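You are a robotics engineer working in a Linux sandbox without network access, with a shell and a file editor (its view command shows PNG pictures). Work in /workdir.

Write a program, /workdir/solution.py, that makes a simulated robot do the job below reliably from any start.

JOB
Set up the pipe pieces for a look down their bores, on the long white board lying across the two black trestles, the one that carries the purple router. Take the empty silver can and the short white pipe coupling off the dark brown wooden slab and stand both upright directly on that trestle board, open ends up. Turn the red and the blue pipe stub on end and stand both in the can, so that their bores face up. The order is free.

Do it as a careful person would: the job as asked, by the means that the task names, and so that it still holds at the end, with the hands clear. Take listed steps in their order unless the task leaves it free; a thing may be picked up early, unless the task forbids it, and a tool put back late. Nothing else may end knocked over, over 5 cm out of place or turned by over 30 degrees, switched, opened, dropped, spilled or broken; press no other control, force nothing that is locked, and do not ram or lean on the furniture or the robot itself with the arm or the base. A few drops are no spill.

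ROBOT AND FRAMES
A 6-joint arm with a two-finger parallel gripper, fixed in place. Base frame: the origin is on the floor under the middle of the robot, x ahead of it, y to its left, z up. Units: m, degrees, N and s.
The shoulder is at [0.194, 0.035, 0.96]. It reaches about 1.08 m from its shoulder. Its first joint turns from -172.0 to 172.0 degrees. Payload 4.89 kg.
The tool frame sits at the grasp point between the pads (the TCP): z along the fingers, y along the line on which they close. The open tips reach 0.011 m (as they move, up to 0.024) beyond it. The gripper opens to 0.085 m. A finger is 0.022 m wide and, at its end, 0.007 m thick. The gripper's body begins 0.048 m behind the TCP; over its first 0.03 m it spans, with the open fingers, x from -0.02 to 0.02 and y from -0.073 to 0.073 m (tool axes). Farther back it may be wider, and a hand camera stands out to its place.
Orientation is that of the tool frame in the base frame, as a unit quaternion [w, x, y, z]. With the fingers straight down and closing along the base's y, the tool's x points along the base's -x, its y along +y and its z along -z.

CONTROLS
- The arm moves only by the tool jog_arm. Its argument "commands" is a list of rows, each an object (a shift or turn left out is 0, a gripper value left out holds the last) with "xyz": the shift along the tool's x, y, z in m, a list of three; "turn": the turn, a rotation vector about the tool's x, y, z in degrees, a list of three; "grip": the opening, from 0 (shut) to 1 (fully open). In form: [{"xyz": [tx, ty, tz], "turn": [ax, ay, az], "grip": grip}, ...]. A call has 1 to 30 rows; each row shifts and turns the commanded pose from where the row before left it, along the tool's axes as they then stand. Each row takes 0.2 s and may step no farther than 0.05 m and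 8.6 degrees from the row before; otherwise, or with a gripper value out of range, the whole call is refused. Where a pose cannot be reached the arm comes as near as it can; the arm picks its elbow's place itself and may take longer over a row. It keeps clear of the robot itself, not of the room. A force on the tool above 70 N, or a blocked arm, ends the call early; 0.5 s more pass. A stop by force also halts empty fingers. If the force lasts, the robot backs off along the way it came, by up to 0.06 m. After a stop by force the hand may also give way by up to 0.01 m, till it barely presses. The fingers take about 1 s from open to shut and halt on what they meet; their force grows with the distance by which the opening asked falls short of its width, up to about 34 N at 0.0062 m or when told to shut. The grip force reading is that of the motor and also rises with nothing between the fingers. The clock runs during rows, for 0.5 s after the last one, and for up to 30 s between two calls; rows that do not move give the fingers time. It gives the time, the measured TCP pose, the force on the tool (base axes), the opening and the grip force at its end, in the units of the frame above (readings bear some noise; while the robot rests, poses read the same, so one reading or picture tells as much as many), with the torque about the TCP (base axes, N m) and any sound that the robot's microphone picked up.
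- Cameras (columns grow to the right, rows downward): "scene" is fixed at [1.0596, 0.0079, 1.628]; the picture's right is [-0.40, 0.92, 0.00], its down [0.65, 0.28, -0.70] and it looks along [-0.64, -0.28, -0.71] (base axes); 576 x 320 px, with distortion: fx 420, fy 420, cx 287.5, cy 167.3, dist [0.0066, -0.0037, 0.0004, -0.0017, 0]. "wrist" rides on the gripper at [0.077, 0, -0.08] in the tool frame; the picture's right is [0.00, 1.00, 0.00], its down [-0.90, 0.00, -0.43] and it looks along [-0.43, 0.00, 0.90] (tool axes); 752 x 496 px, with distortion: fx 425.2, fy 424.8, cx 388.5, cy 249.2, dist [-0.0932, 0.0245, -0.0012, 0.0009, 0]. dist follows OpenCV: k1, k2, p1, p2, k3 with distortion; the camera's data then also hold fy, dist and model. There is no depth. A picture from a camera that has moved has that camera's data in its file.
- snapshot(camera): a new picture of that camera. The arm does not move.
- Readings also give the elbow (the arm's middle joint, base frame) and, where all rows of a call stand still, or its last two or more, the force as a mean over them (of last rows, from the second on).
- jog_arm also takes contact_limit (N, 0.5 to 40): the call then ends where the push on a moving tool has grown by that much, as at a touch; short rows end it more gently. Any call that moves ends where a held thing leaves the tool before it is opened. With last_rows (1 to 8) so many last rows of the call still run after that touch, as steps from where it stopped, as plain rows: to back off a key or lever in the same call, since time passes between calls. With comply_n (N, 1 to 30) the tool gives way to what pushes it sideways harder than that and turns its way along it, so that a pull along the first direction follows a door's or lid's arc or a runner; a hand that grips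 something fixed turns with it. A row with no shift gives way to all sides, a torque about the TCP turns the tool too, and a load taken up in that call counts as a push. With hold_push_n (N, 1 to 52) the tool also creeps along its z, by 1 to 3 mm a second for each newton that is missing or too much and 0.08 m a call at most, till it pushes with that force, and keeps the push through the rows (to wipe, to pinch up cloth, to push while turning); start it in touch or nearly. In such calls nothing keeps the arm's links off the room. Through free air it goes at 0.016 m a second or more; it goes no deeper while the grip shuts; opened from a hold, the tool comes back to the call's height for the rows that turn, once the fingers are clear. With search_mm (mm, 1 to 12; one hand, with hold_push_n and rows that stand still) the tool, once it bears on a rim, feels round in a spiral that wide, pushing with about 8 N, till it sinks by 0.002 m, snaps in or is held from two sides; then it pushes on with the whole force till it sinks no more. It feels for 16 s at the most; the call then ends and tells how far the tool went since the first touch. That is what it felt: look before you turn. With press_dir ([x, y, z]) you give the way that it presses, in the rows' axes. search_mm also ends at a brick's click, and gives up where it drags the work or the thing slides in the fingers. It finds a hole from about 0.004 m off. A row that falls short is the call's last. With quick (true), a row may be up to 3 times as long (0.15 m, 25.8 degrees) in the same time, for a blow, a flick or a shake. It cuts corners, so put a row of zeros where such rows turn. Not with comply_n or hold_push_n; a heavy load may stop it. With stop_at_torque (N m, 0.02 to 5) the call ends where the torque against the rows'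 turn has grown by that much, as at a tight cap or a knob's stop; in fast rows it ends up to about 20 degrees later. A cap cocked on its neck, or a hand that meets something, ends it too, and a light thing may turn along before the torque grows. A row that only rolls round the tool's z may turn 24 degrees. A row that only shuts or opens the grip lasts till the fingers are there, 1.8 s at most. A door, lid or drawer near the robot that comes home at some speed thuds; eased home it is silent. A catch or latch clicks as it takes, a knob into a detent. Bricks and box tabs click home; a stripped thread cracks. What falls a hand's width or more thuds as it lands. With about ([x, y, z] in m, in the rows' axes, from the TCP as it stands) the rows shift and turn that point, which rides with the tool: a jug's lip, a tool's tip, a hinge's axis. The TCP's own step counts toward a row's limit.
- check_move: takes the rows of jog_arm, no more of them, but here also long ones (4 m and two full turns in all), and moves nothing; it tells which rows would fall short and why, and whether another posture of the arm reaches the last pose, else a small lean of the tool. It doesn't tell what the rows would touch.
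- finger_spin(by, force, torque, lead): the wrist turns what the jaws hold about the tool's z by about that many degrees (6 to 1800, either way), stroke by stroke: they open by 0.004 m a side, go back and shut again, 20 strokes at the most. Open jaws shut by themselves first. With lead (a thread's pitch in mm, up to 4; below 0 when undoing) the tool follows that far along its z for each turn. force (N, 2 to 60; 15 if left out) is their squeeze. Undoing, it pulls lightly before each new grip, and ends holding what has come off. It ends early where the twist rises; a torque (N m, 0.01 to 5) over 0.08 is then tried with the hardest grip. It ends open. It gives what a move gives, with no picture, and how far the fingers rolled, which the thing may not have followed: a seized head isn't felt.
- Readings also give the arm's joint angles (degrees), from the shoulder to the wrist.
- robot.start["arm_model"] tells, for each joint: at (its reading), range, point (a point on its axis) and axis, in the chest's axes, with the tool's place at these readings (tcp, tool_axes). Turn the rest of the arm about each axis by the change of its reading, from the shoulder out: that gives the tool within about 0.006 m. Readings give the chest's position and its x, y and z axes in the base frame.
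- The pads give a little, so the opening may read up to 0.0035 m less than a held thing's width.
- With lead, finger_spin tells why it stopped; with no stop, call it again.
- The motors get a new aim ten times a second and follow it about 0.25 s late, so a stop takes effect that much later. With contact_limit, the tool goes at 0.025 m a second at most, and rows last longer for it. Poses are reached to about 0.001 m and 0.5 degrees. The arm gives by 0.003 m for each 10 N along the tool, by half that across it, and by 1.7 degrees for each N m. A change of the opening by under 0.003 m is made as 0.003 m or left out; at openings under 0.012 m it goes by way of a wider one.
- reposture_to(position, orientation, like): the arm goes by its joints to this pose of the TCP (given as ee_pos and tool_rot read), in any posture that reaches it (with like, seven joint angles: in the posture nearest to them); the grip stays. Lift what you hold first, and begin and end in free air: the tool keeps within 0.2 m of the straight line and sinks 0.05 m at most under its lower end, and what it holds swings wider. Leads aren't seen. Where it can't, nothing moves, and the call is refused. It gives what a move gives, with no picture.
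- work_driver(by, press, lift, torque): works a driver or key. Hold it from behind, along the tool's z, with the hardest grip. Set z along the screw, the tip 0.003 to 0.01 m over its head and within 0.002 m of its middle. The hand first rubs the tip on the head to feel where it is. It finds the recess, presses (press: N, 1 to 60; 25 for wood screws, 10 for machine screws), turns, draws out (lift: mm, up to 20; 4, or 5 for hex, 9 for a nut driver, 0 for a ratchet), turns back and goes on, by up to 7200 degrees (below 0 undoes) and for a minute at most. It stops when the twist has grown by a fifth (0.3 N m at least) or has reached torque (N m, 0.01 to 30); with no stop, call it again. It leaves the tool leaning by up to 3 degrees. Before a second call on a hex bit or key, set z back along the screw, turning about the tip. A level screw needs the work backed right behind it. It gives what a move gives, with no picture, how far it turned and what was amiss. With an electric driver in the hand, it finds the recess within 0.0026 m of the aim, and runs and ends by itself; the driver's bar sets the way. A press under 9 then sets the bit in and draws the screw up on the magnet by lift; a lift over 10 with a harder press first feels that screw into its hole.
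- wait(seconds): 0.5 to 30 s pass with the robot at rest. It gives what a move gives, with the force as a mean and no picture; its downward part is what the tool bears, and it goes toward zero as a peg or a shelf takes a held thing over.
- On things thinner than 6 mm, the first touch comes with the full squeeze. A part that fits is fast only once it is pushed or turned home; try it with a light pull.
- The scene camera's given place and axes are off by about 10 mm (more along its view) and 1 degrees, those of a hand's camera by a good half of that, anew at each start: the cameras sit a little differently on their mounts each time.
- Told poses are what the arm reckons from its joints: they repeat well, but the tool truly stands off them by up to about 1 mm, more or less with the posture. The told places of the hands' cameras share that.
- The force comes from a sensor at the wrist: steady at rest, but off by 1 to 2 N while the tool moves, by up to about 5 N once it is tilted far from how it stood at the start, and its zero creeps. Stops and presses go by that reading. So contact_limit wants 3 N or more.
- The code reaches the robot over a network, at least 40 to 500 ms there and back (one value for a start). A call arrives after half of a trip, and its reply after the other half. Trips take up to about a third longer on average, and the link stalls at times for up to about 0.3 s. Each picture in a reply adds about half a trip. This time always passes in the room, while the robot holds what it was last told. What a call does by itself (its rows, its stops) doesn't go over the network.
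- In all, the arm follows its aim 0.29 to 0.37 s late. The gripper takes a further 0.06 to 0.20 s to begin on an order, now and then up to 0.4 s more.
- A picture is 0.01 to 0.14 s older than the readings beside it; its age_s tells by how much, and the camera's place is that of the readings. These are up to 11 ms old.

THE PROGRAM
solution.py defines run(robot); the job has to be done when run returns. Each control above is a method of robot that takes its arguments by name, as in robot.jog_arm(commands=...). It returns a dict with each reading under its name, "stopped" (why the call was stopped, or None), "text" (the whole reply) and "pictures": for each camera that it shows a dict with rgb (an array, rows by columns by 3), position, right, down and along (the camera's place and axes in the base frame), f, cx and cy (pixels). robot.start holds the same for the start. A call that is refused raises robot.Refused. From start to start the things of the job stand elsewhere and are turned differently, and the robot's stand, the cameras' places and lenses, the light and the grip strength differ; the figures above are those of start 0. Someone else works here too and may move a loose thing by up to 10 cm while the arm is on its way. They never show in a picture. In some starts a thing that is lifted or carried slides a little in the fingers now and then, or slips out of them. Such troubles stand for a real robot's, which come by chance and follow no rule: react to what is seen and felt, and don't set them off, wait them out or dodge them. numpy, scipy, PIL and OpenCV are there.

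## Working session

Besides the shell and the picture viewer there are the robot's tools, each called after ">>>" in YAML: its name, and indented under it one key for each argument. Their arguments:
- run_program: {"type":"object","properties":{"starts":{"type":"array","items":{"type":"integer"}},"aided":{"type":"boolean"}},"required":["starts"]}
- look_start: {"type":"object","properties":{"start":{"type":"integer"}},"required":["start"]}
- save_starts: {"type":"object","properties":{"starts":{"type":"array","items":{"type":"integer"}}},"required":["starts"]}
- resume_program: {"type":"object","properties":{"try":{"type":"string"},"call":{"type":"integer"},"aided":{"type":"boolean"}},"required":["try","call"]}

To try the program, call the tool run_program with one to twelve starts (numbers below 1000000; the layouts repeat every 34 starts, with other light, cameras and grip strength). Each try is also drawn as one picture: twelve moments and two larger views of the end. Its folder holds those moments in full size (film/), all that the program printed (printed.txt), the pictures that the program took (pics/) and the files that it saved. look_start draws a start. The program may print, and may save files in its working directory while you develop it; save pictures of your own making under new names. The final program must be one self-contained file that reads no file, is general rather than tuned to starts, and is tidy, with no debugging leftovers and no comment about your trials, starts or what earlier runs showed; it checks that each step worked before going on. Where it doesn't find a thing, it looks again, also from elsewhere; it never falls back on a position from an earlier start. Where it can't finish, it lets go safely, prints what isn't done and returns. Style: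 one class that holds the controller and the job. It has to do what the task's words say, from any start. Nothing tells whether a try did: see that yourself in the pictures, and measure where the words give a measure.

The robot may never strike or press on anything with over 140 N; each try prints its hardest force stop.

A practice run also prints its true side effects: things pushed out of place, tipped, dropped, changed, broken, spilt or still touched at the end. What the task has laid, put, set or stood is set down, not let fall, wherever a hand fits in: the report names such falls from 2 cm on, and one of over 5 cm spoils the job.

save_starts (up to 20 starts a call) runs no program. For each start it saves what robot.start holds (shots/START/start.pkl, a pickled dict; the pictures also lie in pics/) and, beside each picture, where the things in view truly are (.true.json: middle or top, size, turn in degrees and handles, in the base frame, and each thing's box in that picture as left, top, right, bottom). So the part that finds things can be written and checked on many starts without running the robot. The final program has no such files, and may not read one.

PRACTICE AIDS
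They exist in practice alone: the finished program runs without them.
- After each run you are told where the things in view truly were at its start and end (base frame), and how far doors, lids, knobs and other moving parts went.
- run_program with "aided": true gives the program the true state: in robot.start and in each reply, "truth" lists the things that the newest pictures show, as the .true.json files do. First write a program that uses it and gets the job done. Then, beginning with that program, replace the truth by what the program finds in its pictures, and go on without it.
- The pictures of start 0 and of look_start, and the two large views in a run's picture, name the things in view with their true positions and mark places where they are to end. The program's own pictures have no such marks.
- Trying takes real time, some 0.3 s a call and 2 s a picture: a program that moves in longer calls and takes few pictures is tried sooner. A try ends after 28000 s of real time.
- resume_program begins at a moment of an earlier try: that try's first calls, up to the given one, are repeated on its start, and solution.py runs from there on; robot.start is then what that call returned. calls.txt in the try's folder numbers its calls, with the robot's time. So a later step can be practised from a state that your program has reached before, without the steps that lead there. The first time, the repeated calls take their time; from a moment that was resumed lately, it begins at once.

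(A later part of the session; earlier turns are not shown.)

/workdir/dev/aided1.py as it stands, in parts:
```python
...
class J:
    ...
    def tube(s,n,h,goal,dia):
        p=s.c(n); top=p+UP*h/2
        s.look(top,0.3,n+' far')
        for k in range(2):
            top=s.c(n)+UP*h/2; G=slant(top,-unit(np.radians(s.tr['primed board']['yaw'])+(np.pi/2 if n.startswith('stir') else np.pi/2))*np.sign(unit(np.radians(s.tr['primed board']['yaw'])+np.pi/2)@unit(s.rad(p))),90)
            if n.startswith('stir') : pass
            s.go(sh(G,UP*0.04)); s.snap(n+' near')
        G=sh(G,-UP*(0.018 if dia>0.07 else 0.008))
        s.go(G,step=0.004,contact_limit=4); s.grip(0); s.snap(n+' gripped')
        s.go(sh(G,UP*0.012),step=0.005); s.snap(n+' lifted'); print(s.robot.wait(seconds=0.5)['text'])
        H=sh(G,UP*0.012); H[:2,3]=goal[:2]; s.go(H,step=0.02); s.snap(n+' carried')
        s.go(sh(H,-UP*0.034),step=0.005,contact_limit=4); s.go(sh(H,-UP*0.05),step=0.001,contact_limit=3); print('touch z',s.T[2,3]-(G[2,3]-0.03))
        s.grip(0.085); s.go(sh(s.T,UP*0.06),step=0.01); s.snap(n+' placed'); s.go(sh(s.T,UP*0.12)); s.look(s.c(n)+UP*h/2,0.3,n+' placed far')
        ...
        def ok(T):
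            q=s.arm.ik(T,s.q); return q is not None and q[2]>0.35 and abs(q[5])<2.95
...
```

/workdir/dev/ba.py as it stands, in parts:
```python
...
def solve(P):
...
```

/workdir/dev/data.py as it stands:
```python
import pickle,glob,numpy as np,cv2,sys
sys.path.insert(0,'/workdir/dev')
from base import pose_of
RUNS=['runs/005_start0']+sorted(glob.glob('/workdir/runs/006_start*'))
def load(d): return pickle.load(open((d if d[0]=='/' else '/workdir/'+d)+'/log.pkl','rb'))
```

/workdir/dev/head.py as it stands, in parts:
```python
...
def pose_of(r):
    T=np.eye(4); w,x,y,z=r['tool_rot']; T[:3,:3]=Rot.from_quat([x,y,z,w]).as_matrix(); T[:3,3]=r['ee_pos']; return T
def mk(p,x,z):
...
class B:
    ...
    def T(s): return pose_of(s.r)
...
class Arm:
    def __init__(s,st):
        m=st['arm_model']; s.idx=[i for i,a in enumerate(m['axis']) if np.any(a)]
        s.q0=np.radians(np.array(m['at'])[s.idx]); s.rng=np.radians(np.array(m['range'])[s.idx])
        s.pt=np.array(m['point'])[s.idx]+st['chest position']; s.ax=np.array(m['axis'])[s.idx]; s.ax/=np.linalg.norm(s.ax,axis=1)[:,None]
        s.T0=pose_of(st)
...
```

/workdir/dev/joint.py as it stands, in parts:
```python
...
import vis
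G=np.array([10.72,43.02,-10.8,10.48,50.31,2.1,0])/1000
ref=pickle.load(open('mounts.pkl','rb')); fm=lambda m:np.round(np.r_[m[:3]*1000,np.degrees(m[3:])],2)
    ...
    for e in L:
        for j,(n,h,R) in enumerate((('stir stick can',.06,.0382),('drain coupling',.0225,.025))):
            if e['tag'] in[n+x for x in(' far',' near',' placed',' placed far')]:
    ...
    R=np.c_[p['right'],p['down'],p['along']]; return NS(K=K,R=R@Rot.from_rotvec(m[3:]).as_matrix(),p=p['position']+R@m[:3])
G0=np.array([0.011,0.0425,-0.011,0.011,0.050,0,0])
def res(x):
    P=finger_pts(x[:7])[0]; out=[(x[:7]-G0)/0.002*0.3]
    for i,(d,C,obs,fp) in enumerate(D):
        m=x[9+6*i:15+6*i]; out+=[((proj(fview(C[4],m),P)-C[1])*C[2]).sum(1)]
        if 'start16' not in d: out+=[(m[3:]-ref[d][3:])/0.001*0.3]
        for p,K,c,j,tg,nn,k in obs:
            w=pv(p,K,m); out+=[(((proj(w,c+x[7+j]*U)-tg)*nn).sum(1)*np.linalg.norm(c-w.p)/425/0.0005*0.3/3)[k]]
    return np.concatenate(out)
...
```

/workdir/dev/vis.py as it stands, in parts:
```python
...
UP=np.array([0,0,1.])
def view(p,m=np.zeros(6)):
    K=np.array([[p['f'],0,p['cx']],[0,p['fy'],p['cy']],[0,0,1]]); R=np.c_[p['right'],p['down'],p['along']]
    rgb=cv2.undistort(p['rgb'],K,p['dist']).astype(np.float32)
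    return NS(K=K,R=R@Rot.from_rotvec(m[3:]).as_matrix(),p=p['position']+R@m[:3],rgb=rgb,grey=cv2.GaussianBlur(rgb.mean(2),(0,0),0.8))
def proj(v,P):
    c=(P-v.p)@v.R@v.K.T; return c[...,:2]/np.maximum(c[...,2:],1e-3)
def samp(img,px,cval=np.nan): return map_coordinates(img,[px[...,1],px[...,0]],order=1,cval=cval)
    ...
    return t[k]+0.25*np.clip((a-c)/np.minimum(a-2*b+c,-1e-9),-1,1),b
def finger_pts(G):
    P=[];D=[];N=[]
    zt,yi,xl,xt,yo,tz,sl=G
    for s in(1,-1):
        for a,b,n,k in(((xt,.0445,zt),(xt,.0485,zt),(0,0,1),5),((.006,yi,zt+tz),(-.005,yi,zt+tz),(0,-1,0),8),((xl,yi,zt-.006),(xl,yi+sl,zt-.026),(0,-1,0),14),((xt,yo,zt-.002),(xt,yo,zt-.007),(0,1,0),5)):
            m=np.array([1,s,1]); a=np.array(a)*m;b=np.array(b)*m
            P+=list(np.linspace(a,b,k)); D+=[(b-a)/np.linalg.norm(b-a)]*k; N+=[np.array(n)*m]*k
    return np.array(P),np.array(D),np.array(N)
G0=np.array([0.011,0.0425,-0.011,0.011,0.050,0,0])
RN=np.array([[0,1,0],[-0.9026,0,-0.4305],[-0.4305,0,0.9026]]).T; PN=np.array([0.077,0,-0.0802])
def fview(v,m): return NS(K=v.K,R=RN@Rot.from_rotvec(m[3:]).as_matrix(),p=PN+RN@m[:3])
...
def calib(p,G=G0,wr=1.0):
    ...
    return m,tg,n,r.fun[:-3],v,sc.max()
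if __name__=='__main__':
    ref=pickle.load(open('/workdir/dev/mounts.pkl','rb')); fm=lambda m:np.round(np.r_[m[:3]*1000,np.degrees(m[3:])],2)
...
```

```bash
cd /workdir/dev; sed -n '1,/^def pv/p' joint.py | head -n -1 > joint2.py; cat >> joint2.py <<'E'
def pv(p,K,m):
    R=np.c_[p['right'],p['down'],p['along']]; return NS(K=K,R=R@Rot.from_rotvec(m[3:]).as_matrix(),p=p['position']+R@m[:3])
D=[x for x in D if 'start16' not in x[0]]
def res(x):
    out=[]
    for i,(d,C,obs,fp) in enumerate(D):
        m=x[2+6*i:8+6*i]; out+=[(m[3:]-ref[d][3:])/0.0005*0.3]
        for p,K,c,j,tg,nn,k in obs:
            w=pv(p,K,m); out+=[(((proj(w,c+x[j]*U)-tg)*nn).sum(1)*np.linalg.norm(c-w.p)/425/0.0005*0.3/3)[k]]
    return np.concatenate(out)
r=least_squares(res,np.r_[.0382,.025,np.concatenate([C[0] for _,C,_,_ in D])],loss='soft_l1',f_scale=0.3,x_scale=0.01,max_nfev=25)
print(r.x[:2]); P=finger_pts(G)[0]; Q=[]; M={}
for i,(d,C,obs,fp) in enumerate(D):
    m=r.x[2+6*i:8+6*i]; M[d]=m; print(fm(m-C[0])); f=fview(C[4],m); ray=np.c_[C[1],np.ones(len(P))]@np.linalg.inv(f.K).T@f.R.T
    top=P[:,0]>0.01; t=np.where(top,(0.011-f.p[0])/ray[:,0],(np.sign(P[:,1])*0.0425-f.p[1])/ray[:,1]); Q.append(f.p+ray*t[:,None])
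Q=np.array(Q)*1000; np.set_printoptions(suppress=True,linewidth=200)
print(np.round(np.c_[np.median(Q,0)[:32],np.median(Q,0)[32:],Q.std(0)[:32]],2)); pickle.dump(M,open('mounts2.pkl','wb'))
E
python3 joint2.py
```

```text
[0.03765013 0.02452072]
[ 0.25 -0.08  1.09 -0.42 -0.15  0.04]
[ 0.89  1.55  0.25 -0.14 -0.11 -0.03]
[-0.78 -0.35  2.03 -0.45 -0.04 -0.05]
[ 0.04  0.93  0.58 -0.39 -0.12  0.04]
[-0.56 -1.97  0.03 -1.01 -0.01 -0.03]
[ 0.35  0.49 -0.33 -0.1  -0.1   0.07]
[-1.04  0.24  0.54 -0.48 -0.01 -0.1 ]
[ 0.32  1.67  0.05 -0.12  0.07 -0.02]
[ 0.27  0.71  0.27 -0.3  -0.05 -0.02]
[ 0.03  1.48 -0.48 -0.08  0.01 -0.06]
[[ 11.    43.38   8.11  11.   -43.39   7.95   0.     0.5    1.04]
 [ 11.    44.3    7.93  11.   -44.33   7.83   0.     0.52   1.03]
 [ 11.    45.32   8.07  11.   -45.35   7.92   0.     0.5    1.07]
 [ 11.    46.29   8.06  11.   -46.32   7.92   0.     0.51   1.07]
 [ 11.    47.27   8.07  11.   -47.3    7.92   0.     0.51   1.07]
 [  5.68  42.5   11.32   5.72 -42.5   11.29   0.82   0.     1.6 ]
 [  4.15  42.5   11.35   4.15 -42.5   11.27   0.84   0.     1.6 ]
 [  2.62  42.5   11.35   2.6  -42.5   11.29   0.85   0.     1.6 ]
 [  1.09  42.5   11.4    1.03 -42.5   11.23   0.87   0.     1.6 ]
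 [ -0.47  42.5   11.41  -0.52 -42.5   11.26   0.87   0.     1.58]
 [ -2.02  42.5   11.38  -2.1  -42.5   11.29   0.88   0.     1.58]
 [ -3.63  42.5   11.41  -3.66 -42.5   11.26   0.9    0.     1.58]
 [ -5.2   42.5   11.41  -5.22 -42.5   11.31   0.92   0.     1.58]
 [-10.7   42.5    3.19 -10.64 -42.5    3.2    0.94   0.     1.45]
 [-10.72  42.5    1.65 -10.76 -42.5    1.68   0.94   0.     1.43]
 [-10.72  42.5    0.17 -10.7  -42.5    0.22   0.96   0.     1.43]
 [-10.7   42.5   -1.36 -10.71 -42.5   -1.29   0.98   0.     1.43]
 [-10.7   42.5   -2.89 -10.71 -42.5   -2.79   0.94   0.     1.39]
 [-10.73  42.5   -4.38 -10.69 -42.5   -4.31   0.97   0.     1.39]
 [-10.69  42.5   -5.9  -10.75 -42.5   -5.81   0.95   0.     1.37]
 [-10.69  42.5   -7.45 -10.67 -42.5   -7.36   0.93   0.     1.34]
 [-10.72  42.5   -8.94 -10.78 -42.5   -8.82   0.98   0.     1.35]
 [-10.69  42.5  -10.46 -10.71 -42.5  -10.36   0.93   0.     1.31]
 [-10.69  42.5  -11.98 -10.78 -42.5  -11.86   0.97   0.     1.32]
 [-10.7   42.5  -13.51 -10.75 -42.5  -13.4    0.95   0.     1.29]
 [-10.71  42.5  -15.01 -10.8  -42.5  -14.91   0.95   0.     1.28]
 [-10.57  42.5  -16.52 -10.55 -42.5  -16.57   0.93   0.     1.25]
 [ 11.    49.06   6.19  11.   -49.09   5.96   0.     0.5    1.04]
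 [ 11.    49.06   4.98  11.   -49.08   4.74   0.     0.5    1.03]
 [ 11.    49.07   3.78  11.   -49.09   3.53   0.     0.5    1.02]
 [ 11.    49.08   2.56  11.   -49.09   2.33   0.     0.5    1.02]
 [ 11.    49.06   1.35  11.   -49.08   1.1    0.     0.49   1.02]]
```

```bash
cd /workdir/dev; python3 - <<'E'
import re
s=open('vis.py').read()
a=s.index('def finger_pts'); b=s.index('G0=np.array')
s=s[:a]+'''def finger_pts(G):
    P=[];D=[];N=[]
    z1,z2,xl,y4=G
    for s in(1,-1):
        for a,b,n,k in(((.011,.0438,z1),(.011,.0472,z1),(0,0,1),6),((.0055,.0425,z2),(-.005,.0425,z2),(0,-1,0),8),((xl,.0425,.003),(xl,.0425,-.012),(0,-1,0),12),((.011,y4,.006),(.011,y4,.0015),(0,1,0),5)):
            m=np.array([1,s,1]); a=np.array(a)*m;b=np.array(b)*m
            P+=list(np.linspace(a,b,k)); D+=[(b-a)/np.linalg.norm(b-a)]*k; N+=[np.array(n)*m]*k
    return np.array(P),np.array(D),np.array(N)
'''+s[b:].replace('G0=np.array([0.011,0.0425,-0.011,0.011,0.050,0,0])','G0=np.array([0.008,0.0113,-0.0107,0.0491])')
s=s[:s.index("if __name__")]
open('vis.py','w').write(s)
j=open('joint.py').read()
j=j.replace('G=np.array([10.72,43.02,-10.8,10.48,50.31,2.1,0])/1000','G=G0').replace('G0=np.array([0.011,0.0425,-0.011,0.011,0.050,0,0])\n','')
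j=j.replace('x[:7]','x[:4]').replace('9+6*i:15+6*i','6+6*i:12+6*i').replace('7+j','4+j').replace('x[:9]','x[:6]').replace("-C[1])*C[2]).sum(1)]","-C[1])*C[2]).sum(1)*3]").replace('.0382','.0376').replace('.025','.0245')
open('joint.py','w').write(j)
E
python3 joint.py
```

```text
[  8.02  11.32 -10.78  49.06  37.62  24.53]
5_start0 vs joint [-0.29 -0.03 -0.   -0.02  0.12 -0.03] vs feat [ 0.09  0.12 -0.03] rim mean [0.1 0.2 0.3] max [0.4 0.5 0.7] 0.08
6_start1 vs joint [ 0.16 -0.13  0.04 -0.07 -0.07  0.02] vs feat [-0.24  0.11  0.04] rim mean [-0.2 -0.5 -0.1] max [0.9 0.8 0.6] 0.08
_start12 vs joint [-0.53 -0.1   0.06 -0.06  0.22 -0.08] vs feat [0.04 0.08 0.02] rim mean [1.1 0.1 0.1] max [1.9 0.5 0.5] 0.13
_start13 vs joint [-0.04  0.55 -0.18  0.3   0.02 -0.  ] vs feat [ 0.23  0.03 -0.  ] rim mean [-0.9 -0.1 -0.3] max [1.1 0.5 1.5] 0.09
_start16 vs joint [-0.02 -0.15  0.06 -0.09  0.01 -0.  ] vs feat [-0.02 -0.06  0.1 ] rim mean [ 0.3 -0.  -0.5] max [0.7 0.1 1. ] 0.08
_start17 vs joint [-0.34  0.11 -0.04  0.05  0.13 -0.04] vs feat [0.49 0.02 0.02] rim mean [ 0.7  0.7 -1.2] max [1.2 1.1 2.5] 0.1
_start20 vs joint [-0.14 -0.57  0.19 -0.34  0.06 -0.02] vs feat [-0.13  0.17 -0.09] rim mean [ 0.7 -0.   0.4] max [1.6 0.5 0.7] 0.07
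_start23 vs joint [-0.75  0.13 -0.01  0.06  0.31 -0.08] vs feat [0.07 0.09 0.07] rim mean [-0.1  1.3 -0.1] max [0.7 1.8 0.6] 0.07
_start29 vs joint [ 0.41  0.22 -0.1   0.13 -0.18  0.04] vs feat [-0.07  0.02  0.01] rim mean [-0.6 -0.5 -0.4] max [0.9 0.9 0.8] 0.08
6_start8 vs joint [-0.1   0.07 -0.02  0.04  0.04 -0.01] vs feat [ 0.01  0.13 -0.  ] rim mean [-0.1  0.  -0.2] max [0.5 0.6 0.5] 0.06
6_start9 vs joint [-0.01 -0.34  0.12 -0.2   0.   -0.  ] vs feat [-0.28  0.02  0.05] rim mean [ 0.2 -0.1 -0. ] max [1.1 0.5 0.5] 0.1
```

>>> save_starts:
  starts: [34,35,36,37,38,39,40,41,42,43,44,45,46,47,48,49,50,51,52,53]

```text
shots/34: start.pkl, pics/000_scene.true.json, pics/000_wrist.true.json
shots/35: start.pkl, pics/000_scene.true.json, pics/000_wrist.true.json
shots/36: start.pkl, pics/000_scene.true.json, pics/000_wrist.true.json
shots/37: start.pkl, pics/000_scene.true.json, pics/000_wrist.true.json
shots/38: start.pkl, pics/000_scene.true.json, pics/000_wrist.true.json
shots/39: start.pkl, pics/000_scene.true.json, pics/000_wrist.true.json
shots/40: start.pkl, pics/000_scene.true.json, pics/000_wrist.true.json
shots/41: start.pkl, pics/000_scene.true.json, pics/000_wrist.true.json
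shots/42: start.pkl, pics/000_scene.true.json, pics/000_wrist.true.json
shots/43: start.pkl, pics/000_scene.true.json, pics/000_wrist.true.json
shots/44: start.pkl, pics/000_scene.true.json, pics/000_wrist.true.json
shots/45: start.pkl, pics/000_scene.true.json, pics/000_wrist.true.json
shots/46: start.pkl, pics/000_scene.true.json, pics/000_wrist.true.json
shots/47: start.pkl, pics/000_scene.true.json, pics/000_wrist.true.json
shots/48: start.pkl, pics/000_scene.true.json, pics/000_wrist.true.json
shots/49: start.pkl, pics/000_scene.true.json, pics/000_wrist.true.json
shots/50: start.pkl, pics/000_scene.true.json, pics/000_wrist.true.json
shots/51: start.pkl, pics/000_scene.true.json, pics/000_wrist.true.json
shots/52: start.pkl, pics/000_scene.true.json, pics/000_wrist.true.json
shots/53: start.pkl, pics/000_scene.true.json, pics/000_wrist.true.json
```

>>> save_starts:
  starts: [54,55,56,57,58,59,60,61,62,63,64,65,66,67,80,81,82,114,115,116]

```text
shots/54: start.pkl, pics/000_scene.true.json, pics/000_wrist.true.json
shots/55: start.pkl, pics/000_scene.true.json, pics/000_wrist.true.json
shots/56: start.pkl, pics/000_scene.true.json, pics/000_wrist.true.json
shots/57: start.pkl, pics/000_scene.true.json, pics/000_wrist.true.json
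shots/58: start.pkl, pics/000_scene.true.json, pics/000_wrist.true.json
shots/59: start.pkl, pics/000_scene.true.json, pics/000_wrist.true.json
shots/60: start.pkl, pics/000_scene.true.json, pics/000_wrist.true.json
shots/61: start.pkl, pics/000_scene.true.json, pics/000_wrist.true.json
shots/62: start.pkl, pics/000_scene.true.json, pics/000_wrist.true.json
shots/63: start.pkl, pics/000_scene.true.json, pics/000_wrist.true.json
shots/64: start.pkl, pics/000_scene.true.json, pics/000_wrist.true.json
shots/65: start.pkl, pics/000_scene.true.json, pics/000_wrist.true.json
shots/66: start.pkl, pics/000_scene.true.json, pics/000_wrist.true.json
shots/67: start.pkl, pics/000_scene.true.json, pics/000_wrist.true.json
shots/80: start.pkl, pics/000_scene.true.json, pics/000_wrist.true.json
shots/81: start.pkl, pics/000_scene.true.json, pics/000_wrist.true.json
shots/82: start.pkl, pics/000_scene.true.json, pics/000_wrist.true.json
shots/114: start.pkl, pics/000_scene.true.json, pics/000_wrist.true.json
shots/115: start.pkl, pics/000_scene.true.json, pics/000_wrist.true.json
shots/116: start.pkl, pics/000_scene.true.json, pics/000_wrist.true.json
```

```bash
cd /workdir/dev; cat > col.py <<'E'
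from vis import *
import json,glob,os
def hs(c):
    c=np.array(c,'float32').reshape(1,-1,3); h=cv2.cvtColor(c,cv2.COLOR_RGB2HSV)[0]; h[:,0]=(h[:,0]+60)%360-60; return h
S={}
def add(k,v,P,w):
    px=proj(v,P); ok=(px[:,0]>5)&(px[:,0]<745)&(px[:,1]>5)&(px[:,1]<290)
    if ok.all():
        c=np.stack([samp(v.rgb[...,i],px) for i in range(3)],-1)/w; S.setdefault(k,[]).append(np.median(hs(c),0))
for d in RUNS:
    L=load(d); m=calib([e for e in L if e['tag']=='fingers'][0]['pic'])[0]
    if 'start16' in d: L=L[:11]
    w=np.median(view([e for e in L if e['tag']=='fingers'][0]['pic']).rgb[50:300,200:550].reshape(-1,3),0); ws=[]
    for e in L:
        if e['pic']['f']!=425.2: continue
        v=view(e['pic'],m); tr=e['truth']; kind='over' if 'over' in e['tag'] else 'flat'
        if not e['tag'].endswith(('survey','far','near','lifted','over can')): continue
        b=tr['primed board']; y=np.radians(b['yaw']); u=np.array([np.cos(y),np.sin(y),0]); vv=np.cross(UP,u)
        P=(np.array(b['centre'])+UP*.01+np.arange(-.75,.75,.01)[:,None,None]*u+np.arange(-.13,.13,.01)[None,:,None]*vv).reshape(-1,3); px=proj(v,P); ok=(px[:,0]>5)&(px[:,0]<745)&(px[:,1]>5)&(px[:,1]<290)
        wl=w
        if ok.sum()>50 and kind=='flat': wl=np.median(np.stack([samp(v.rgb[...,i],px[ok]) for i in range(3)],-1),0); ws.append(wl)
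        for n in e['seen']:
            t=tr[n]
            if 'size' not in t: continue
            c=np.array(t['centre']); y=np.radians(t['yaw']); a=np.array([np.cos(y),np.sin(y),0])
            if 'stub' in n:
                if kind=='over':
                    if not e['tag'].startswith(n): continue
                    a=-UP
                elif abs(t['foot_top_z'][1]-t['foot_top_z'][0])>.025: continue
                add(n[:3]+kind,v,c+np.linspace(-.025,-.01,9)[:,None]*a,wl); add('brass'+kind,v,c+np.linspace(.02,.06,19)[:,None]*a,wl)
            if 'walnut' in n: add('slab',v,c+UP*.015+np.linspace(-.1,.1,29)[:,None]*a+np.cross(UP,a)*0.05*np.sign(np.cross(UP,a)@(v.p-c)),wl)
            if n=='trim router': add('router',v,c+UP*np.linspace(.01,.04,9)[:,None],wl)
    ws=np.array(ws); print(d[-8:],np.round(w),'lum range',np.round([ws[:,1].min(),ws[:,1].max()]),'R/B',np.round([(ws[:,0]/ws[:,2]).min(),(ws[:,0]/ws[:,2]).max()],2))
for k,x in S.items(): x=np.array(x); print(k,len(x),np.round(np.percentile(x,[2,10,50,90,98],axis=0).T,2).tolist())
E
python3 col.py
```

```text
5_start0 [129. 133. 126.] lum range [ 82. 152.] R/B [1.   1.07]
6_start1 [168. 169. 168.] lum range [ 88. 197.] R/B [1.   1.15]
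_start12 [153. 153. 158.] lum range [ 55. 176.] R/B [0.96 1.35]
_start13 [153. 144. 133.] lum range [ 44. 143.] R/B [1.15 1.62]
_start16 [161. 156. 153.] lum range [143. 179.] R/B [1.05 1.08]
_start17 [140. 136. 131.] lum range [100. 165.] R/B [1.06 1.08]
_start20 [135. 150. 161.] lum range [ 67. 180.] R/B [0.82 1.  ]
_start23 [169. 161. 155.] lum range [114. 204.] R/B [1.08 1.13]
_start29 [142. 145. 138.] lum range [ 86. 162.] R/B [0.95 1.06]
6_start8 [197. 174. 162.] lum range [ 80. 215.] R/B [1.21 1.62]
6_start9 [95. 93. 87.] lum range [ 35. 106.] R/B [1.08 1.5 ]
bluflat 73 [[219.28, 219.93, 220.7, 221.51, 221.94], [0.55, 0.57, 0.62, 0.67, 0.68], [0.76, 0.82, 0.91, 1.13, 1.37]]
brassflat 188 [[39.82, 40.03, 40.96, 42.2, 44.92], [0.54, 0.56, 0.61, 0.65, 0.68], [0.58, 0.67, 0.88, 1.12, 1.22]]
redflat 81 [[1.84, 2.47, 3.39, 4.03, 4.35], [0.54, 0.57, 0.64, 0.67, 0.68], [0.71, 0.78, 0.89, 1.13, 1.41]]
slab 87 [[17.19, 18.77, 21.29, 23.34, 36.97], [0.09, 0.17, 0.26, 0.32, 0.36], [0.34, 0.37, 0.46, 0.69, 0.87]]
router 12 [[289.04, 289.24, 292.85, 294.81, 296.05], [0.3, 0.3, 0.31, 0.34, 0.34], [0.36, 0.38, 0.41, 0.48, 0.53]]
redover 10 [[2.6, 2.94, 3.97, 4.89, 4.94], [0.63, 0.66, 0.7, 0.71, 0.72], [0.5, 0.51, 0.58, 0.75, 0.94]]
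brassover 20 [[38.66, 38.78, 39.85, 40.35, 40.65], [0.62, 0.64, 0.67, 0.69, 0.73], [0.42, 0.43, 0.48, 0.58, 0.68]]
bluover 10 [[218.92, 219.26, 220.02, 220.38, 220.6], [0.65, 0.66, 0.69, 0.72, 0.74], [0.47, 0.48, 0.59, 0.67, 0.82]]
```

```bash
cd /workdir; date; cat > dev/main.py <<'E'
"""Stands the can and the coupling on the trestle board, and both pipe stubs in the can."""
from itertools import product
from types import SimpleNamespace

import cv2
import numpy as np
from scipy.ndimage import gaussian_filter1d, map_coordinates
from scipy.optimize import least_squares
from scipy.spatial.transform import Rotation

UP = np.array([0.0, 0.0, 1.0])

# Measures of the things, in m. A stub is measured from the open end of its plastic pipe.
BOARD_LENGTH, BOARD_WIDTH = 1.55, 0.30
SLAB_HEIGHT = 0.03
ROUTER_RADIUS, ROUTER_HEIGHT, ROUTER_WAIST = 0.085, 0.25, 0.125
TUBES = {
    "can": SimpleNamespace(radius=0.040, bore=0.0376, height=0.120, grip_depth=0.021),
    "coupling": SimpleNamespace(radius=0.028, bore=0.0245, height=0.045, grip_depth=0.012),
}
CAN_FLOOR = 0.004
STUBS = ("red", "blue")
STUB_LENGTH, STUB_RADIUS, NUT_REACH = 0.140, 0.009, 0.012
PIPE_END, RING_START, RING_END, NUT_START, NUT_END = 0.082, 0.0665, 0.0735, 0.112, 0.126
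PIPE_RADIUS, BRASS_RADIUS = 0.008, 0.0055

# Hue, its allowed spread (degrees) and the least saturation, with the board taken as white.
COLOURS = {"red": (3, 11, 0.36), "blue": (220, 20, 0.33), "brass": (42, 11, 0.38),
           "purple": (292, 22, 0.18)}

# The hand. PAD_EDGES are straight pieces of an open pad's outline, in the tool frame.
FULL_OPENING = 0.085
PAD_EDGES = (((0.011, 0.0472, 0.008), (0.011, 0.0438, 0.008), 6),
             ((0.0055, 0.0425, 0.0113), (-0.005, 0.0425, 0.0113), 8),
             ((-0.0108, 0.0425, 0.003), (-0.0108, 0.0425, -0.012), 12),
             ((0.011, 0.0491, 0.0015), (0.011, 0.0491, 0.006), 5))

SLANT, END_GRIP = 45, 0.020     # how a stub is taken to be turned on end: degrees, m from its end
HOVER = 0.055                   # height over a grasp from which the last look is taken
CELL = 0.002                    # cell size of the map of the board
ATTEMPTS = 6


class PipeJob:
    """Controller and job. A step that cannot go on raises RuntimeError and is then begun anew."""

    def __init__(self, robot):
        self.robot = robot
        self.reading = robot.start
        self.read_arm_model(robot.start)
        wrist = robot.start["pictures"]["wrist"]
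        self.told_mount = np.linalg.inv(self.pose) @ self.camera_pose(wrist)
        self.mount_error = np.eye(4)
        self.white = np.full(3, 150.0)
        self.board = None       # pose of the middle of the board's top, x along its length
        self.cells = None       # points of the map, and for each whether it is bare board
        self.bare = None
        self.gap = None         # each cell's distance from the nearest low obstacle
        self.router = None
        self.rims = {}          # middle of the upper rim of can and coupling
        self.lying = {}         # frames of lying stubs: origin at the open end, z toward the brass
        self.standing = {}      # tops of the stubs in the can, from the can's axis
        self.feet = {}          # where their feet were set down, from the can's axis
        self.held = None        # frame of the stub in the hand, in the tool frame

    # ---------------------------------------------------------------- geometry

    @staticmethod
    def unit(vector):
        return vector / np.linalg.norm(vector, axis=-1, keepdims=True)

    @staticmethod
    def heading(angle):
        return np.stack([np.cos(angle), np.sin(angle), np.zeros_like(angle)], -1)

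    @staticmethod
    def bearing(vector):
        return np.arctan2(vector[1], vector[0])

    @staticmethod
    def transform(shift, turn=(0.0, 0.0, 0.0)):
        pose = np.eye(4)
        pose[:3, :3], pose[:3, 3] = Rotation.from_rotvec(turn).as_matrix(), shift
        return pose

    @staticmethod
    def shifted(pose, shift):
        pose = pose.copy()
        pose[:3, 3] += shift
        return pose

    @staticmethod
    def placed(pose, points):
        return points @ pose[:3, :3].T + pose[:3, 3]

    def frame(self, origin, x, z):
        z = self.unit(z)
        x = self.unit(x - (x @ z) * z)
        pose = self.transform(origin)
        pose[:3, :3] = np.column_stack([x, np.cross(z, x), z])
        return pose

    def slanted(self, origin, ahead, slant):
        """Tool pose with the fingers toward ahead, slant degrees down, the camera over them."""
        cos, sin = np.cos(np.radians(slant)), np.sin(np.radians(slant))
        return self.frame(origin, sin * ahead + cos * UP, cos * ahead - sin * UP)

    @staticmethod
    def segment_distance(points, start, end):
        line = end - start
        share = np.clip((points - start) @ line / (line @ line), 0, 1)
        return np.linalg.norm(points - start - share[..., None] * line, axis=-1)

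    @property
    def level(self):
        return self.board[2, 3]

    def on_board(self, points):
        """Points in the board's frame."""
        return self.placed(np.linalg.inv(self.board), points)

    def edge_distance(self, points):
        local = np.abs(self.on_board(points))
        return np.minimum(BOARD_LENGTH / 2 - local[..., 0], BOARD_WIDTH / 2 - local[..., 1])

    @staticmethod
    def along_stub(stub, distance):
        return stub[:3, 3] + np.multiply.outer(distance, stub[:3, 2])

    # ---------------------------------------------------------------- the arm

    @property
    def pose(self):
        w, x, y, z = self.reading["tool_rot"]
        return self.transform(self.reading["ee_pos"], Rotation.from_quat([x, y, z, w]).as_rotvec())

    def read_arm_model(self, start):
        model = start["arm_model"]
        used = [i for i, axis in enumerate(model["axis"]) if np.any(axis)]
        chest = np.array(start["chest axes"])
        self.home = np.radians(model["at"])[used]
        self.home_pose = self.pose
        self.joint_points = np.array(model["point"])[used] @ chest + start["chest position"]
        self.joint_axes = self.unit(np.array(model["axis"])[used] @ chest)
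        self.joint_range = np.radians(model["range"])[used] + np.radians([4, -4])
        self.joint_range[2] = np.radians([14, 150])     # neither stretched out nor folded up
        self.joint_range[4] = np.radians([20, 160])     # the wrist's axes stay out of line

    def outward(self, point):
        """Bearing of a point from the arm's first axis."""
        return self.bearing(point - self.joint_points[0])

    def radius_of(self, points):
        return np.linalg.norm((points - self.joint_points[0])[..., :2], axis=-1)

    def forward(self, joints):
        """Tool pose, and each joint's point and axis."""
        turns = Rotation.from_rotvec(self.joint_axes * (joints - self.home)[:, None]).as_matrix()
        motion, points, axes = np.eye(4), [], []
        for turn, point, axis in zip(turns, self.joint_points, self.joint_axes):
            points.append(self.placed(motion, point))
            axes.append(motion[:3, :3] @ axis)
            motion[:3, 3] += motion[:3, :3] @ (point - turn @ point)
            motion[:3, :3] = motion[:3, :3] @ turn
        return motion @ self.home_pose, np.array(points), np.array(axes)

    def inverse(self, pose, seed=None, strict=True):
        """Joint angles for a tool pose, or None if it is out of reach."""
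        joints = self.home.copy() if seed is None else seed.copy()
        if seed is None:
            swing = self.outward(pose[:3, 3]) - self.outward(self.home_pose[:3, 3])
            joints[0] += (swing + np.pi) % (2 * np.pi) - np.pi
            x = self.forward(joints)[0][:3, 0]
            joints[5] -= np.arctan2(x @ pose[:3, 1], x @ pose[:3, 0])
        for _ in range(30):
            now, points, axes = self.forward(joints)
            turn = Rotation.from_matrix(pose[:3, :3] @ now[:3, :3].T).as_rotvec()
            error = np.r_[pose[:3, 3] - now[:3, 3], 0.3 * turn]
            if np.linalg.norm(error) < 1e-4:
                joints[5] = (joints[5] + np.pi) % (2 * np.pi) - np.pi
                inside = (joints > self.joint_range[:, 0]) & (joints < self.joint_range[:, 1])
                return joints if inside.all() or not strict else None
            slope = np.vstack([np.cross(axes, now[:3, 3] - points).T, 0.3 * axes.T])
            step = np.linalg.solve(slope.T @ slope + 1e-4 * np.eye(6), slope.T @ error)
            joints += step * min(1.0, 0.5 / np.abs(step).max())
            joints[2], joints[4] = max(joints[2], 0.03), np.clip(joints[4], 0.1, 3.0)
        return None

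    # ---------------------------------------------------------------- room to move

    @staticmethod
    def tip_reach(opening):
        """How far the finger tips stand beyond the TCP."""
        return np.sqrt(0.06 ** 2 - (opening / 2 - 0.005) ** 2) - 0.036

    def hand_balls(self, opening):
        """The hand as balls (x, y, z, radius) in the tool frame."""
        pad, tip = opening / 2, self.tip_reach(opening)
        finger = [(x, pad + y, tip - z, 0.002) for x, y, z in
                  product((-0.009, 0, 0.009), (0.002, 0.0055), np.linspace(0.003, 0.035, 7))]
        finger += [(x, pad + 0.009, tip - z, 0.005) for x, z in
                   product((-0.003, 0.003), (0.012, 0.02, 0.028))]
        finger += [(x, pad + 0.013, tip - 0.044, 0.011) for x in (-0.005, 0.005)]
        finger += [(0, pad + 0.015, tip - 0.062, 0.018), (0, 0.033 + pad / 2, -0.065, 0.02)]
        body = [(0, 0, -0.065, 0.022), (0, 0, -0.11, 0.045), (0, 0, -0.15, 0.045),
                (0, 0, -0.195, 0.048), (0.083, 0, -0.093, 0.028), (0.055, 0, -0.115, 0.015),
                (-0.042, 0, -0.11, 0.03)]
        return np.vstack([finger, np.array(finger) * [1, -1, 1, 1], body])

    def body_balls(self, pose, joints, opening):
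        """Hand, held stub, wrist and forearm as balls in the base frame."""
        balls = self.hand_balls(opening)
        if self.held is not None:
            spine = self.along_stub(self.held, np.linspace(0.005, STUB_LENGTH - 0.005, 12))
            balls = np.vstack([balls, np.c_[spine, np.full(len(spine), STUB_RADIUS)]])
        points = self.forward(joints)[1]
        arm = np.vstack([points[4], np.linspace(points[3], points[2], 6)])
        return (np.vstack([self.placed(pose, balls[:, :3]), arm]),
                np.r_[balls[:, 3], 0.07, 0.07, np.full(5, 0.06)])

    def tall_things(self):
        """Upright cylinders by name: a point on the axis, the radius, the top's height."""
        things = {name: (rim, TUBES[name].radius, rim[2]) for name, rim in self.rims.items()}
        if self.standing and "can" in things:
            rim, radius, top = things["can"]
            things["can"] = (rim, radius + 0.004, top + 0.025)
        if self.router is not None:
            things["router"] = (self.router, ROUTER_RADIUS, self.level + ROUTER_HEIGHT)
        return things

    def room(self, points, skip=None):
        """Each point's distance from the nearest thing on the board, but for the one skipped."""
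        local = self.on_board(points)
        cell = (local[..., :2] + [BOARD_LENGTH / 2, BOARD_WIDTH / 2]) / CELL
        gap = map_coordinates(self.gap, [cell[..., 1], cell[..., 0]], order=1, mode="nearest")
        gap = np.hypot(gap, np.maximum(-self.edge_distance(points), 0))
        room = np.hypot(gap, np.maximum(local[..., 2] - SLAB_HEIGHT, 0))
        for name, (centre, radius, top) in self.tall_things().items():
            if name != skip:
                beside = np.linalg.norm((points - centre)[..., :2], axis=-1) - radius
                room = np.minimum(room, np.hypot(np.maximum(beside, 0),
                                                 np.maximum(points[..., 2] - top, 0)))
        for name, stub in self.lying.items():
            if name != skip:
                ends = self.along_stub(stub, np.array([0, STUB_LENGTH]))
                room = np.minimum(room, self.segment_distance(points, *ends) - STUB_RADIUS)
        return room

    def clearance(self, pose, opening, skip=None):
        """Least distance of the robot from the things at a pose; -1 if that is out of reach."""
        joints = self.inverse(pose)
        if joints is None:
            return -1.0
        points, radii = self.body_balls(pose, joints, opening)
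        return (self.room(points, skip) - radii).min()

    # ---------------------------------------------------------------- moving

    def rows_through(self, poses):
        rows = []
        for start, end in zip([self.pose] + poses, poses):
            step = np.linalg.inv(start) @ end
            turn = Rotation.from_matrix(step[:3, :3]).as_rotvec(degrees=True)
            rows.append({"xyz": step[:3, 3].tolist(), "turn": turn.tolist()})
        return rows

    def follow(self, poses, touch=None):
        """Goes through the poses. Tells whether a touch of that many N ended the move."""
        limit = {"contact_limit": touch} if touch else {}
        for first in range(0, len(poses), 30):
            part = poses[first:first + 30]
            self.reading = self.robot.jog_arm(commands=self.rows_through(part), **limit)
            stopped = self.reading["stopped"]
            if stopped and touch and "as much as was asked" in stopped:
                return True
            if stopped:
                raise RuntimeError(stopped)
            if np.linalg.norm(self.pose[:3, 3] - part[-1][:3, 3]) > 0.008:
                raise RuntimeError("the arm fell short of its aim")
        return False

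    def glide(self, goal, step=0.02, touch=None):
        """Goes straight to a near pose, in rows of that length."""
        start = self.pose
        way = goal[:3, 3] - start[:3, 3]
        turn = Rotation.from_matrix(goal[:3, :3] @ start[:3, :3].T).as_rotvec()
        count = int(max(np.linalg.norm(way) / step, np.linalg.norm(turn) / 0.06)) + 1
        poses = []
        for share in np.arange(1, count + 1) / count:
            pose = self.shifted(start, share * way)
            pose[:3, :3] = Rotation.from_rotvec(share * turn).as_matrix() @ start[:3, :3]
            poses.append(pose)
        return self.follow(poses, touch)

    def rise(self, height, step=0.02):
        """Goes up by that height, or by as much of it as is in reach."""
        for share in (1.0, 0.7, 0.4):
            goal = self.shifted(self.pose, share * height * UP)
            if self.inverse(goal) is not None:
                break
        self.glide(goal, step)

    def feel_down(self, goal, beyond=0.008):
        """Goes down till the tool touches, slowly near the goal. Gives its height over the goal."""
        touched = False
        if self.pose[2, 3] - goal[2, 3] > 0.007:
            touched = self.glide(self.shifted(goal, 0.005 * UP), 0.005, touch=4)
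        if not touched:
            self.glide(self.shifted(goal, -beyond * UP), 0.001, touch=3)
        return self.pose[2, 3] - goal[2, 3]

    def set_opening(self, opening):
        self.reading = self.robot.jog_arm(commands=[{"grip": opening / FULL_OPENING}])

    def leg(self, start, end, step):
        """Poses and joint angles between two such pairs: on a line if in reach, else by joints."""
        way, change = end[0][:3, 3] - start[0][:3, 3], end[1] - start[1]
        wrist_turn = np.abs(change[[0, 4, 5]]).sum() + abs(change[1] + change[2] - change[3])
        count = int(max(np.linalg.norm(way) / step, wrist_turn / 0.125,
                        np.abs(change).max() / 0.1)) + 1
        line, arc = [], []
        for share in np.arange(1, count + 1) / count:
            joints = start[1] + share * change
            pose = self.forward(joints)[0]
            arc.append((pose, joints))
            pose = self.shifted(pose, start[0][:3, 3] + share * way - pose[:3, 3])
            line.append((pose, self.inverse(pose, joints)))
        if all(joints is not None for _, joints in line):
            return line
        corners = np.array([start[0][:3, 3]] + [pose[:3, 3] for pose, _ in arc])
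        longest = np.linalg.norm(np.diff(corners, axis=0), axis=1).max()
        shares = np.linspace(0, 1, int(count * max(1.0, longest / step)) + 2)[1:]
        return [(self.forward(start[1] + s * change)[0], start[1] + s * change) for s in shares]

    def route(self, goal, descent):
        """A way to the goal that keeps clear of the things and ends with that descent, or None."""
        def free(pose, joints):
            points, radii = self.body_balls(pose, joints, self.reading["width"])
            return (np.minimum(self.room(points), points[:, 2] - self.level) - radii).min()

        def raised(pair, height):
            pose = self.shifted(pair[0], height * UP)
            return pose, self.inverse(pose) if height else pair[1]

        start = (self.pose, self.inverse(self.pose, strict=False))
        end = (goal, self.inverse(goal))
        if start[1] is None or end[1] is None:
            return None
        margin = min(0.03, free(*start) - 0.002, free(*end) - 0.002)
        step = 0.04 if self.held is None else 0.025
        heights = (0, 0.03, 0.06, 0.1, 0.16, 0.24)
        for first, last in sorted(product(heights, heights), key=lambda h: (h[1] < descent, sum(h))):
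            stops = [start] + [raised(start, first)] * (first > 0)
            stops += [raised(end, last)] * (last > 0) + [end]
            if any(joints is None for _, joints in stops):
                continue
            way = [pair for a, b in zip(stops, stops[1:]) for pair in self.leg(a, b, step)]
            if all(free(*pair) >= margin for pair in way):
                poses = [pose for pose, _ in way]
                coarse = poses[::-(len(poses) // 30 + 1)][::-1]
                if "would fall short" not in self.robot.check_move(commands=self.rows_through(coarse)):
                    return poses
        return None

    def travel(self, goal, descent=0.0):
        way = self.route(goal, descent)
        if way is None:
            raise RuntimeError("there is no clear way for the arm")
        self.follow(way)

    # ---------------------------------------------------------------- pictures

    def camera_pose(self, picture):
        return self.frame(picture["position"], np.array(picture["right"]), np.array(picture["along"]))

    def view_of(self, picture, mount_error=np.eye(4)):
        """A picture without its distortion, in parts of the board's white, with its camera."""
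        lens = np.array([[picture["f"], 0, picture["cx"]],
                         [0, picture.get("fy", picture["f"]), picture["cy"]], [0, 0, 1]])
        rgb = cv2.undistort(picture["rgb"], lens, np.array(picture.get("dist", np.zeros(5))))
        rgb = cv2.GaussianBlur((rgb / self.white).astype(np.float32), (0, 0), 0.8)
        view = SimpleNamespace(lens=lens, pose=self.camera_pose(picture) @ mount_error, rgb=rgb,
                               grey=rgb.mean(axis=2))
        view.hue, view.saturation, view.value = cv2.split(cv2.cvtColor(rgb, cv2.COLOR_RGB2HSV))
        return view

    def snapshot(self):
        return self.robot.snapshot(camera="wrist")["pictures"]["wrist"]

    def see(self):
        return self.view_of(self.snapshot(), self.mount_error)

    @staticmethod
    def project(lens, camera, points):
        seen = (points - camera[:3, 3]) @ (camera[:3, :3] @ lens.T)
        return seen[..., :2] / np.maximum(seen[..., 2:], 1e-3)

    def sample(self, view, image, points):
        """The image's values at a two-dimensional array of points; NaN out of view."""
        pixels = np.clip(self.project(view.lens, view.pose, points), -9, 9999).astype(np.float32)
        return cv2.remap(image, pixels, None, cv2.INTER_LINEAR, borderValue=(np.nan,) * 4)

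    @staticmethod
    def cast(view, pixel, height):
        """The point at that height which a pixel shows."""
        ray = view.pose[:3, :3] @ np.linalg.solve(view.lens, np.r_[pixel, 1.0])
        return view.pose[:3, 3] + ray * (height - view.pose[2, 3]) / min(ray[2], -1e-3)

    @staticmethod
    def coloured(view, colour):
        hue, spread, saturation = COLOURS[colour]
        near = np.abs((view.hue - hue + 180) % 360 - 180) < spread
        return (near & (view.saturation > saturation) & (view.value > 0.1)).astype(np.float32)

    @staticmethod
    def fit_edges(images, layers, outline, guess, reaches, stiffness, weakest=0.012):
        """Fits an outline to the images' edges; gives its parameters and which points hit one.

        outline(parameters) gives pixels on it, and pixels a little farther along it, such that
        the brighter side is on the right. layers tells the image of each point. stiffness holds
        each parameter to the guess. A point that is out of view counts as NaN.
        """
        images, fitted = np.array(images), np.array(guess, float)
        for reach in reaches:
            pixels, ahead = outline(fitted)
            along = ahead - pixels
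            normal = along[:, ::-1] * [-1, 1] / (np.linalg.norm(along, axis=1)[:, None] + 1e-12)
            steps = np.arange(-reach - 1, reach + 1.1, 0.5)
            across = pixels[:, None] + normal[:, None] * steps[:, None]
            layer = np.broadcast_to(np.reshape(layers, (-1, 1)), across.shape[:2])
            profile = map_coordinates(images, [layer, across[..., 1], across[..., 0]],
                                      order=1, cval=np.nan)
            visible = np.isfinite(profile).all(axis=1)
            rise = gaussian_filter1d(np.gradient(np.nan_to_num(profile), 0.5, axis=1), 1, axis=1)
            peak, index = rise[:, 2:-2].argmax(axis=1) + 2, np.arange(len(rise))
            before, top, after = (rise[index, peak + i] for i in (-1, 0, 1))
            fine = np.clip((before - after) / np.minimum(before - 2 * top + after, -1e-9), -1, 1)
            found = pixels + normal * (steps[peak] + 0.25 * fine)[:, None]
            used = visible & (top > weakest)

            def misses(parameters):
                return ((outline(parameters)[0] - found) * normal).sum(axis=1)

            fitted = least_squares(lambda p: np.r_[misses(p)[used], stiffness * (p - guess)], fitted,
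                                   loss="cauchy", f_scale=reach / 5, x_scale=0.01, max_nfev=25).x
        return fitted, np.where(visible, used & (np.abs(misses(fitted)) < 0.9), np.nan)

    def calibrate(self, pictures):
        """Finds how the hand camera truly sits, from where the open pads stand in its pictures."""
        points, ahead = [], []
        for (start, end, count), side in product(PAD_EDGES, (1, -1)):
            edge = np.linspace(start, end, count) * [1, side, 1]
            points.append(edge)
            ahead.append(edge + side * 0.01 * (edge[-1] - edge[0]))
        points, ahead = np.vstack(points), np.vstack(ahead)
        views = [self.view_of(picture) for picture in pictures]

        def outline(error):
            camera = self.told_mount @ self.transform(error[:3], error[3:])
            return [np.tile(self.project(views[0].lens, camera, p), (len(views), 1))
                    for p in (points, ahead)]

        pixels, farther = (p[:len(points)] for p in outline(np.zeros(6)))
        normal = self.unit(farther - pixels)[:, ::-1] * [-1, 1]
        shifts = np.array(list(product(np.arange(-0.02, 0.0201, 0.00125), repeat=3)))
        moved = self.project(views[0].lens, self.told_mount,
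                             points - (shifts @ self.told_mount[:3, :3].T)[:, None])
        score = 0
        for view in views:
            shade = np.log(cv2.GaussianBlur(view.grey, (0, 0), 1.5) + 0.07)
            outside, inside = (cv2.remap(shade, np.float32(part), None, cv2.INTER_LINEAR)
                               for part in (np.swapaxes(moved + 3 * normal, 0, 1)[..., ::2, :],
                                            np.swapaxes(moved - 3 * normal, 0, 1)[..., ::2, :]))
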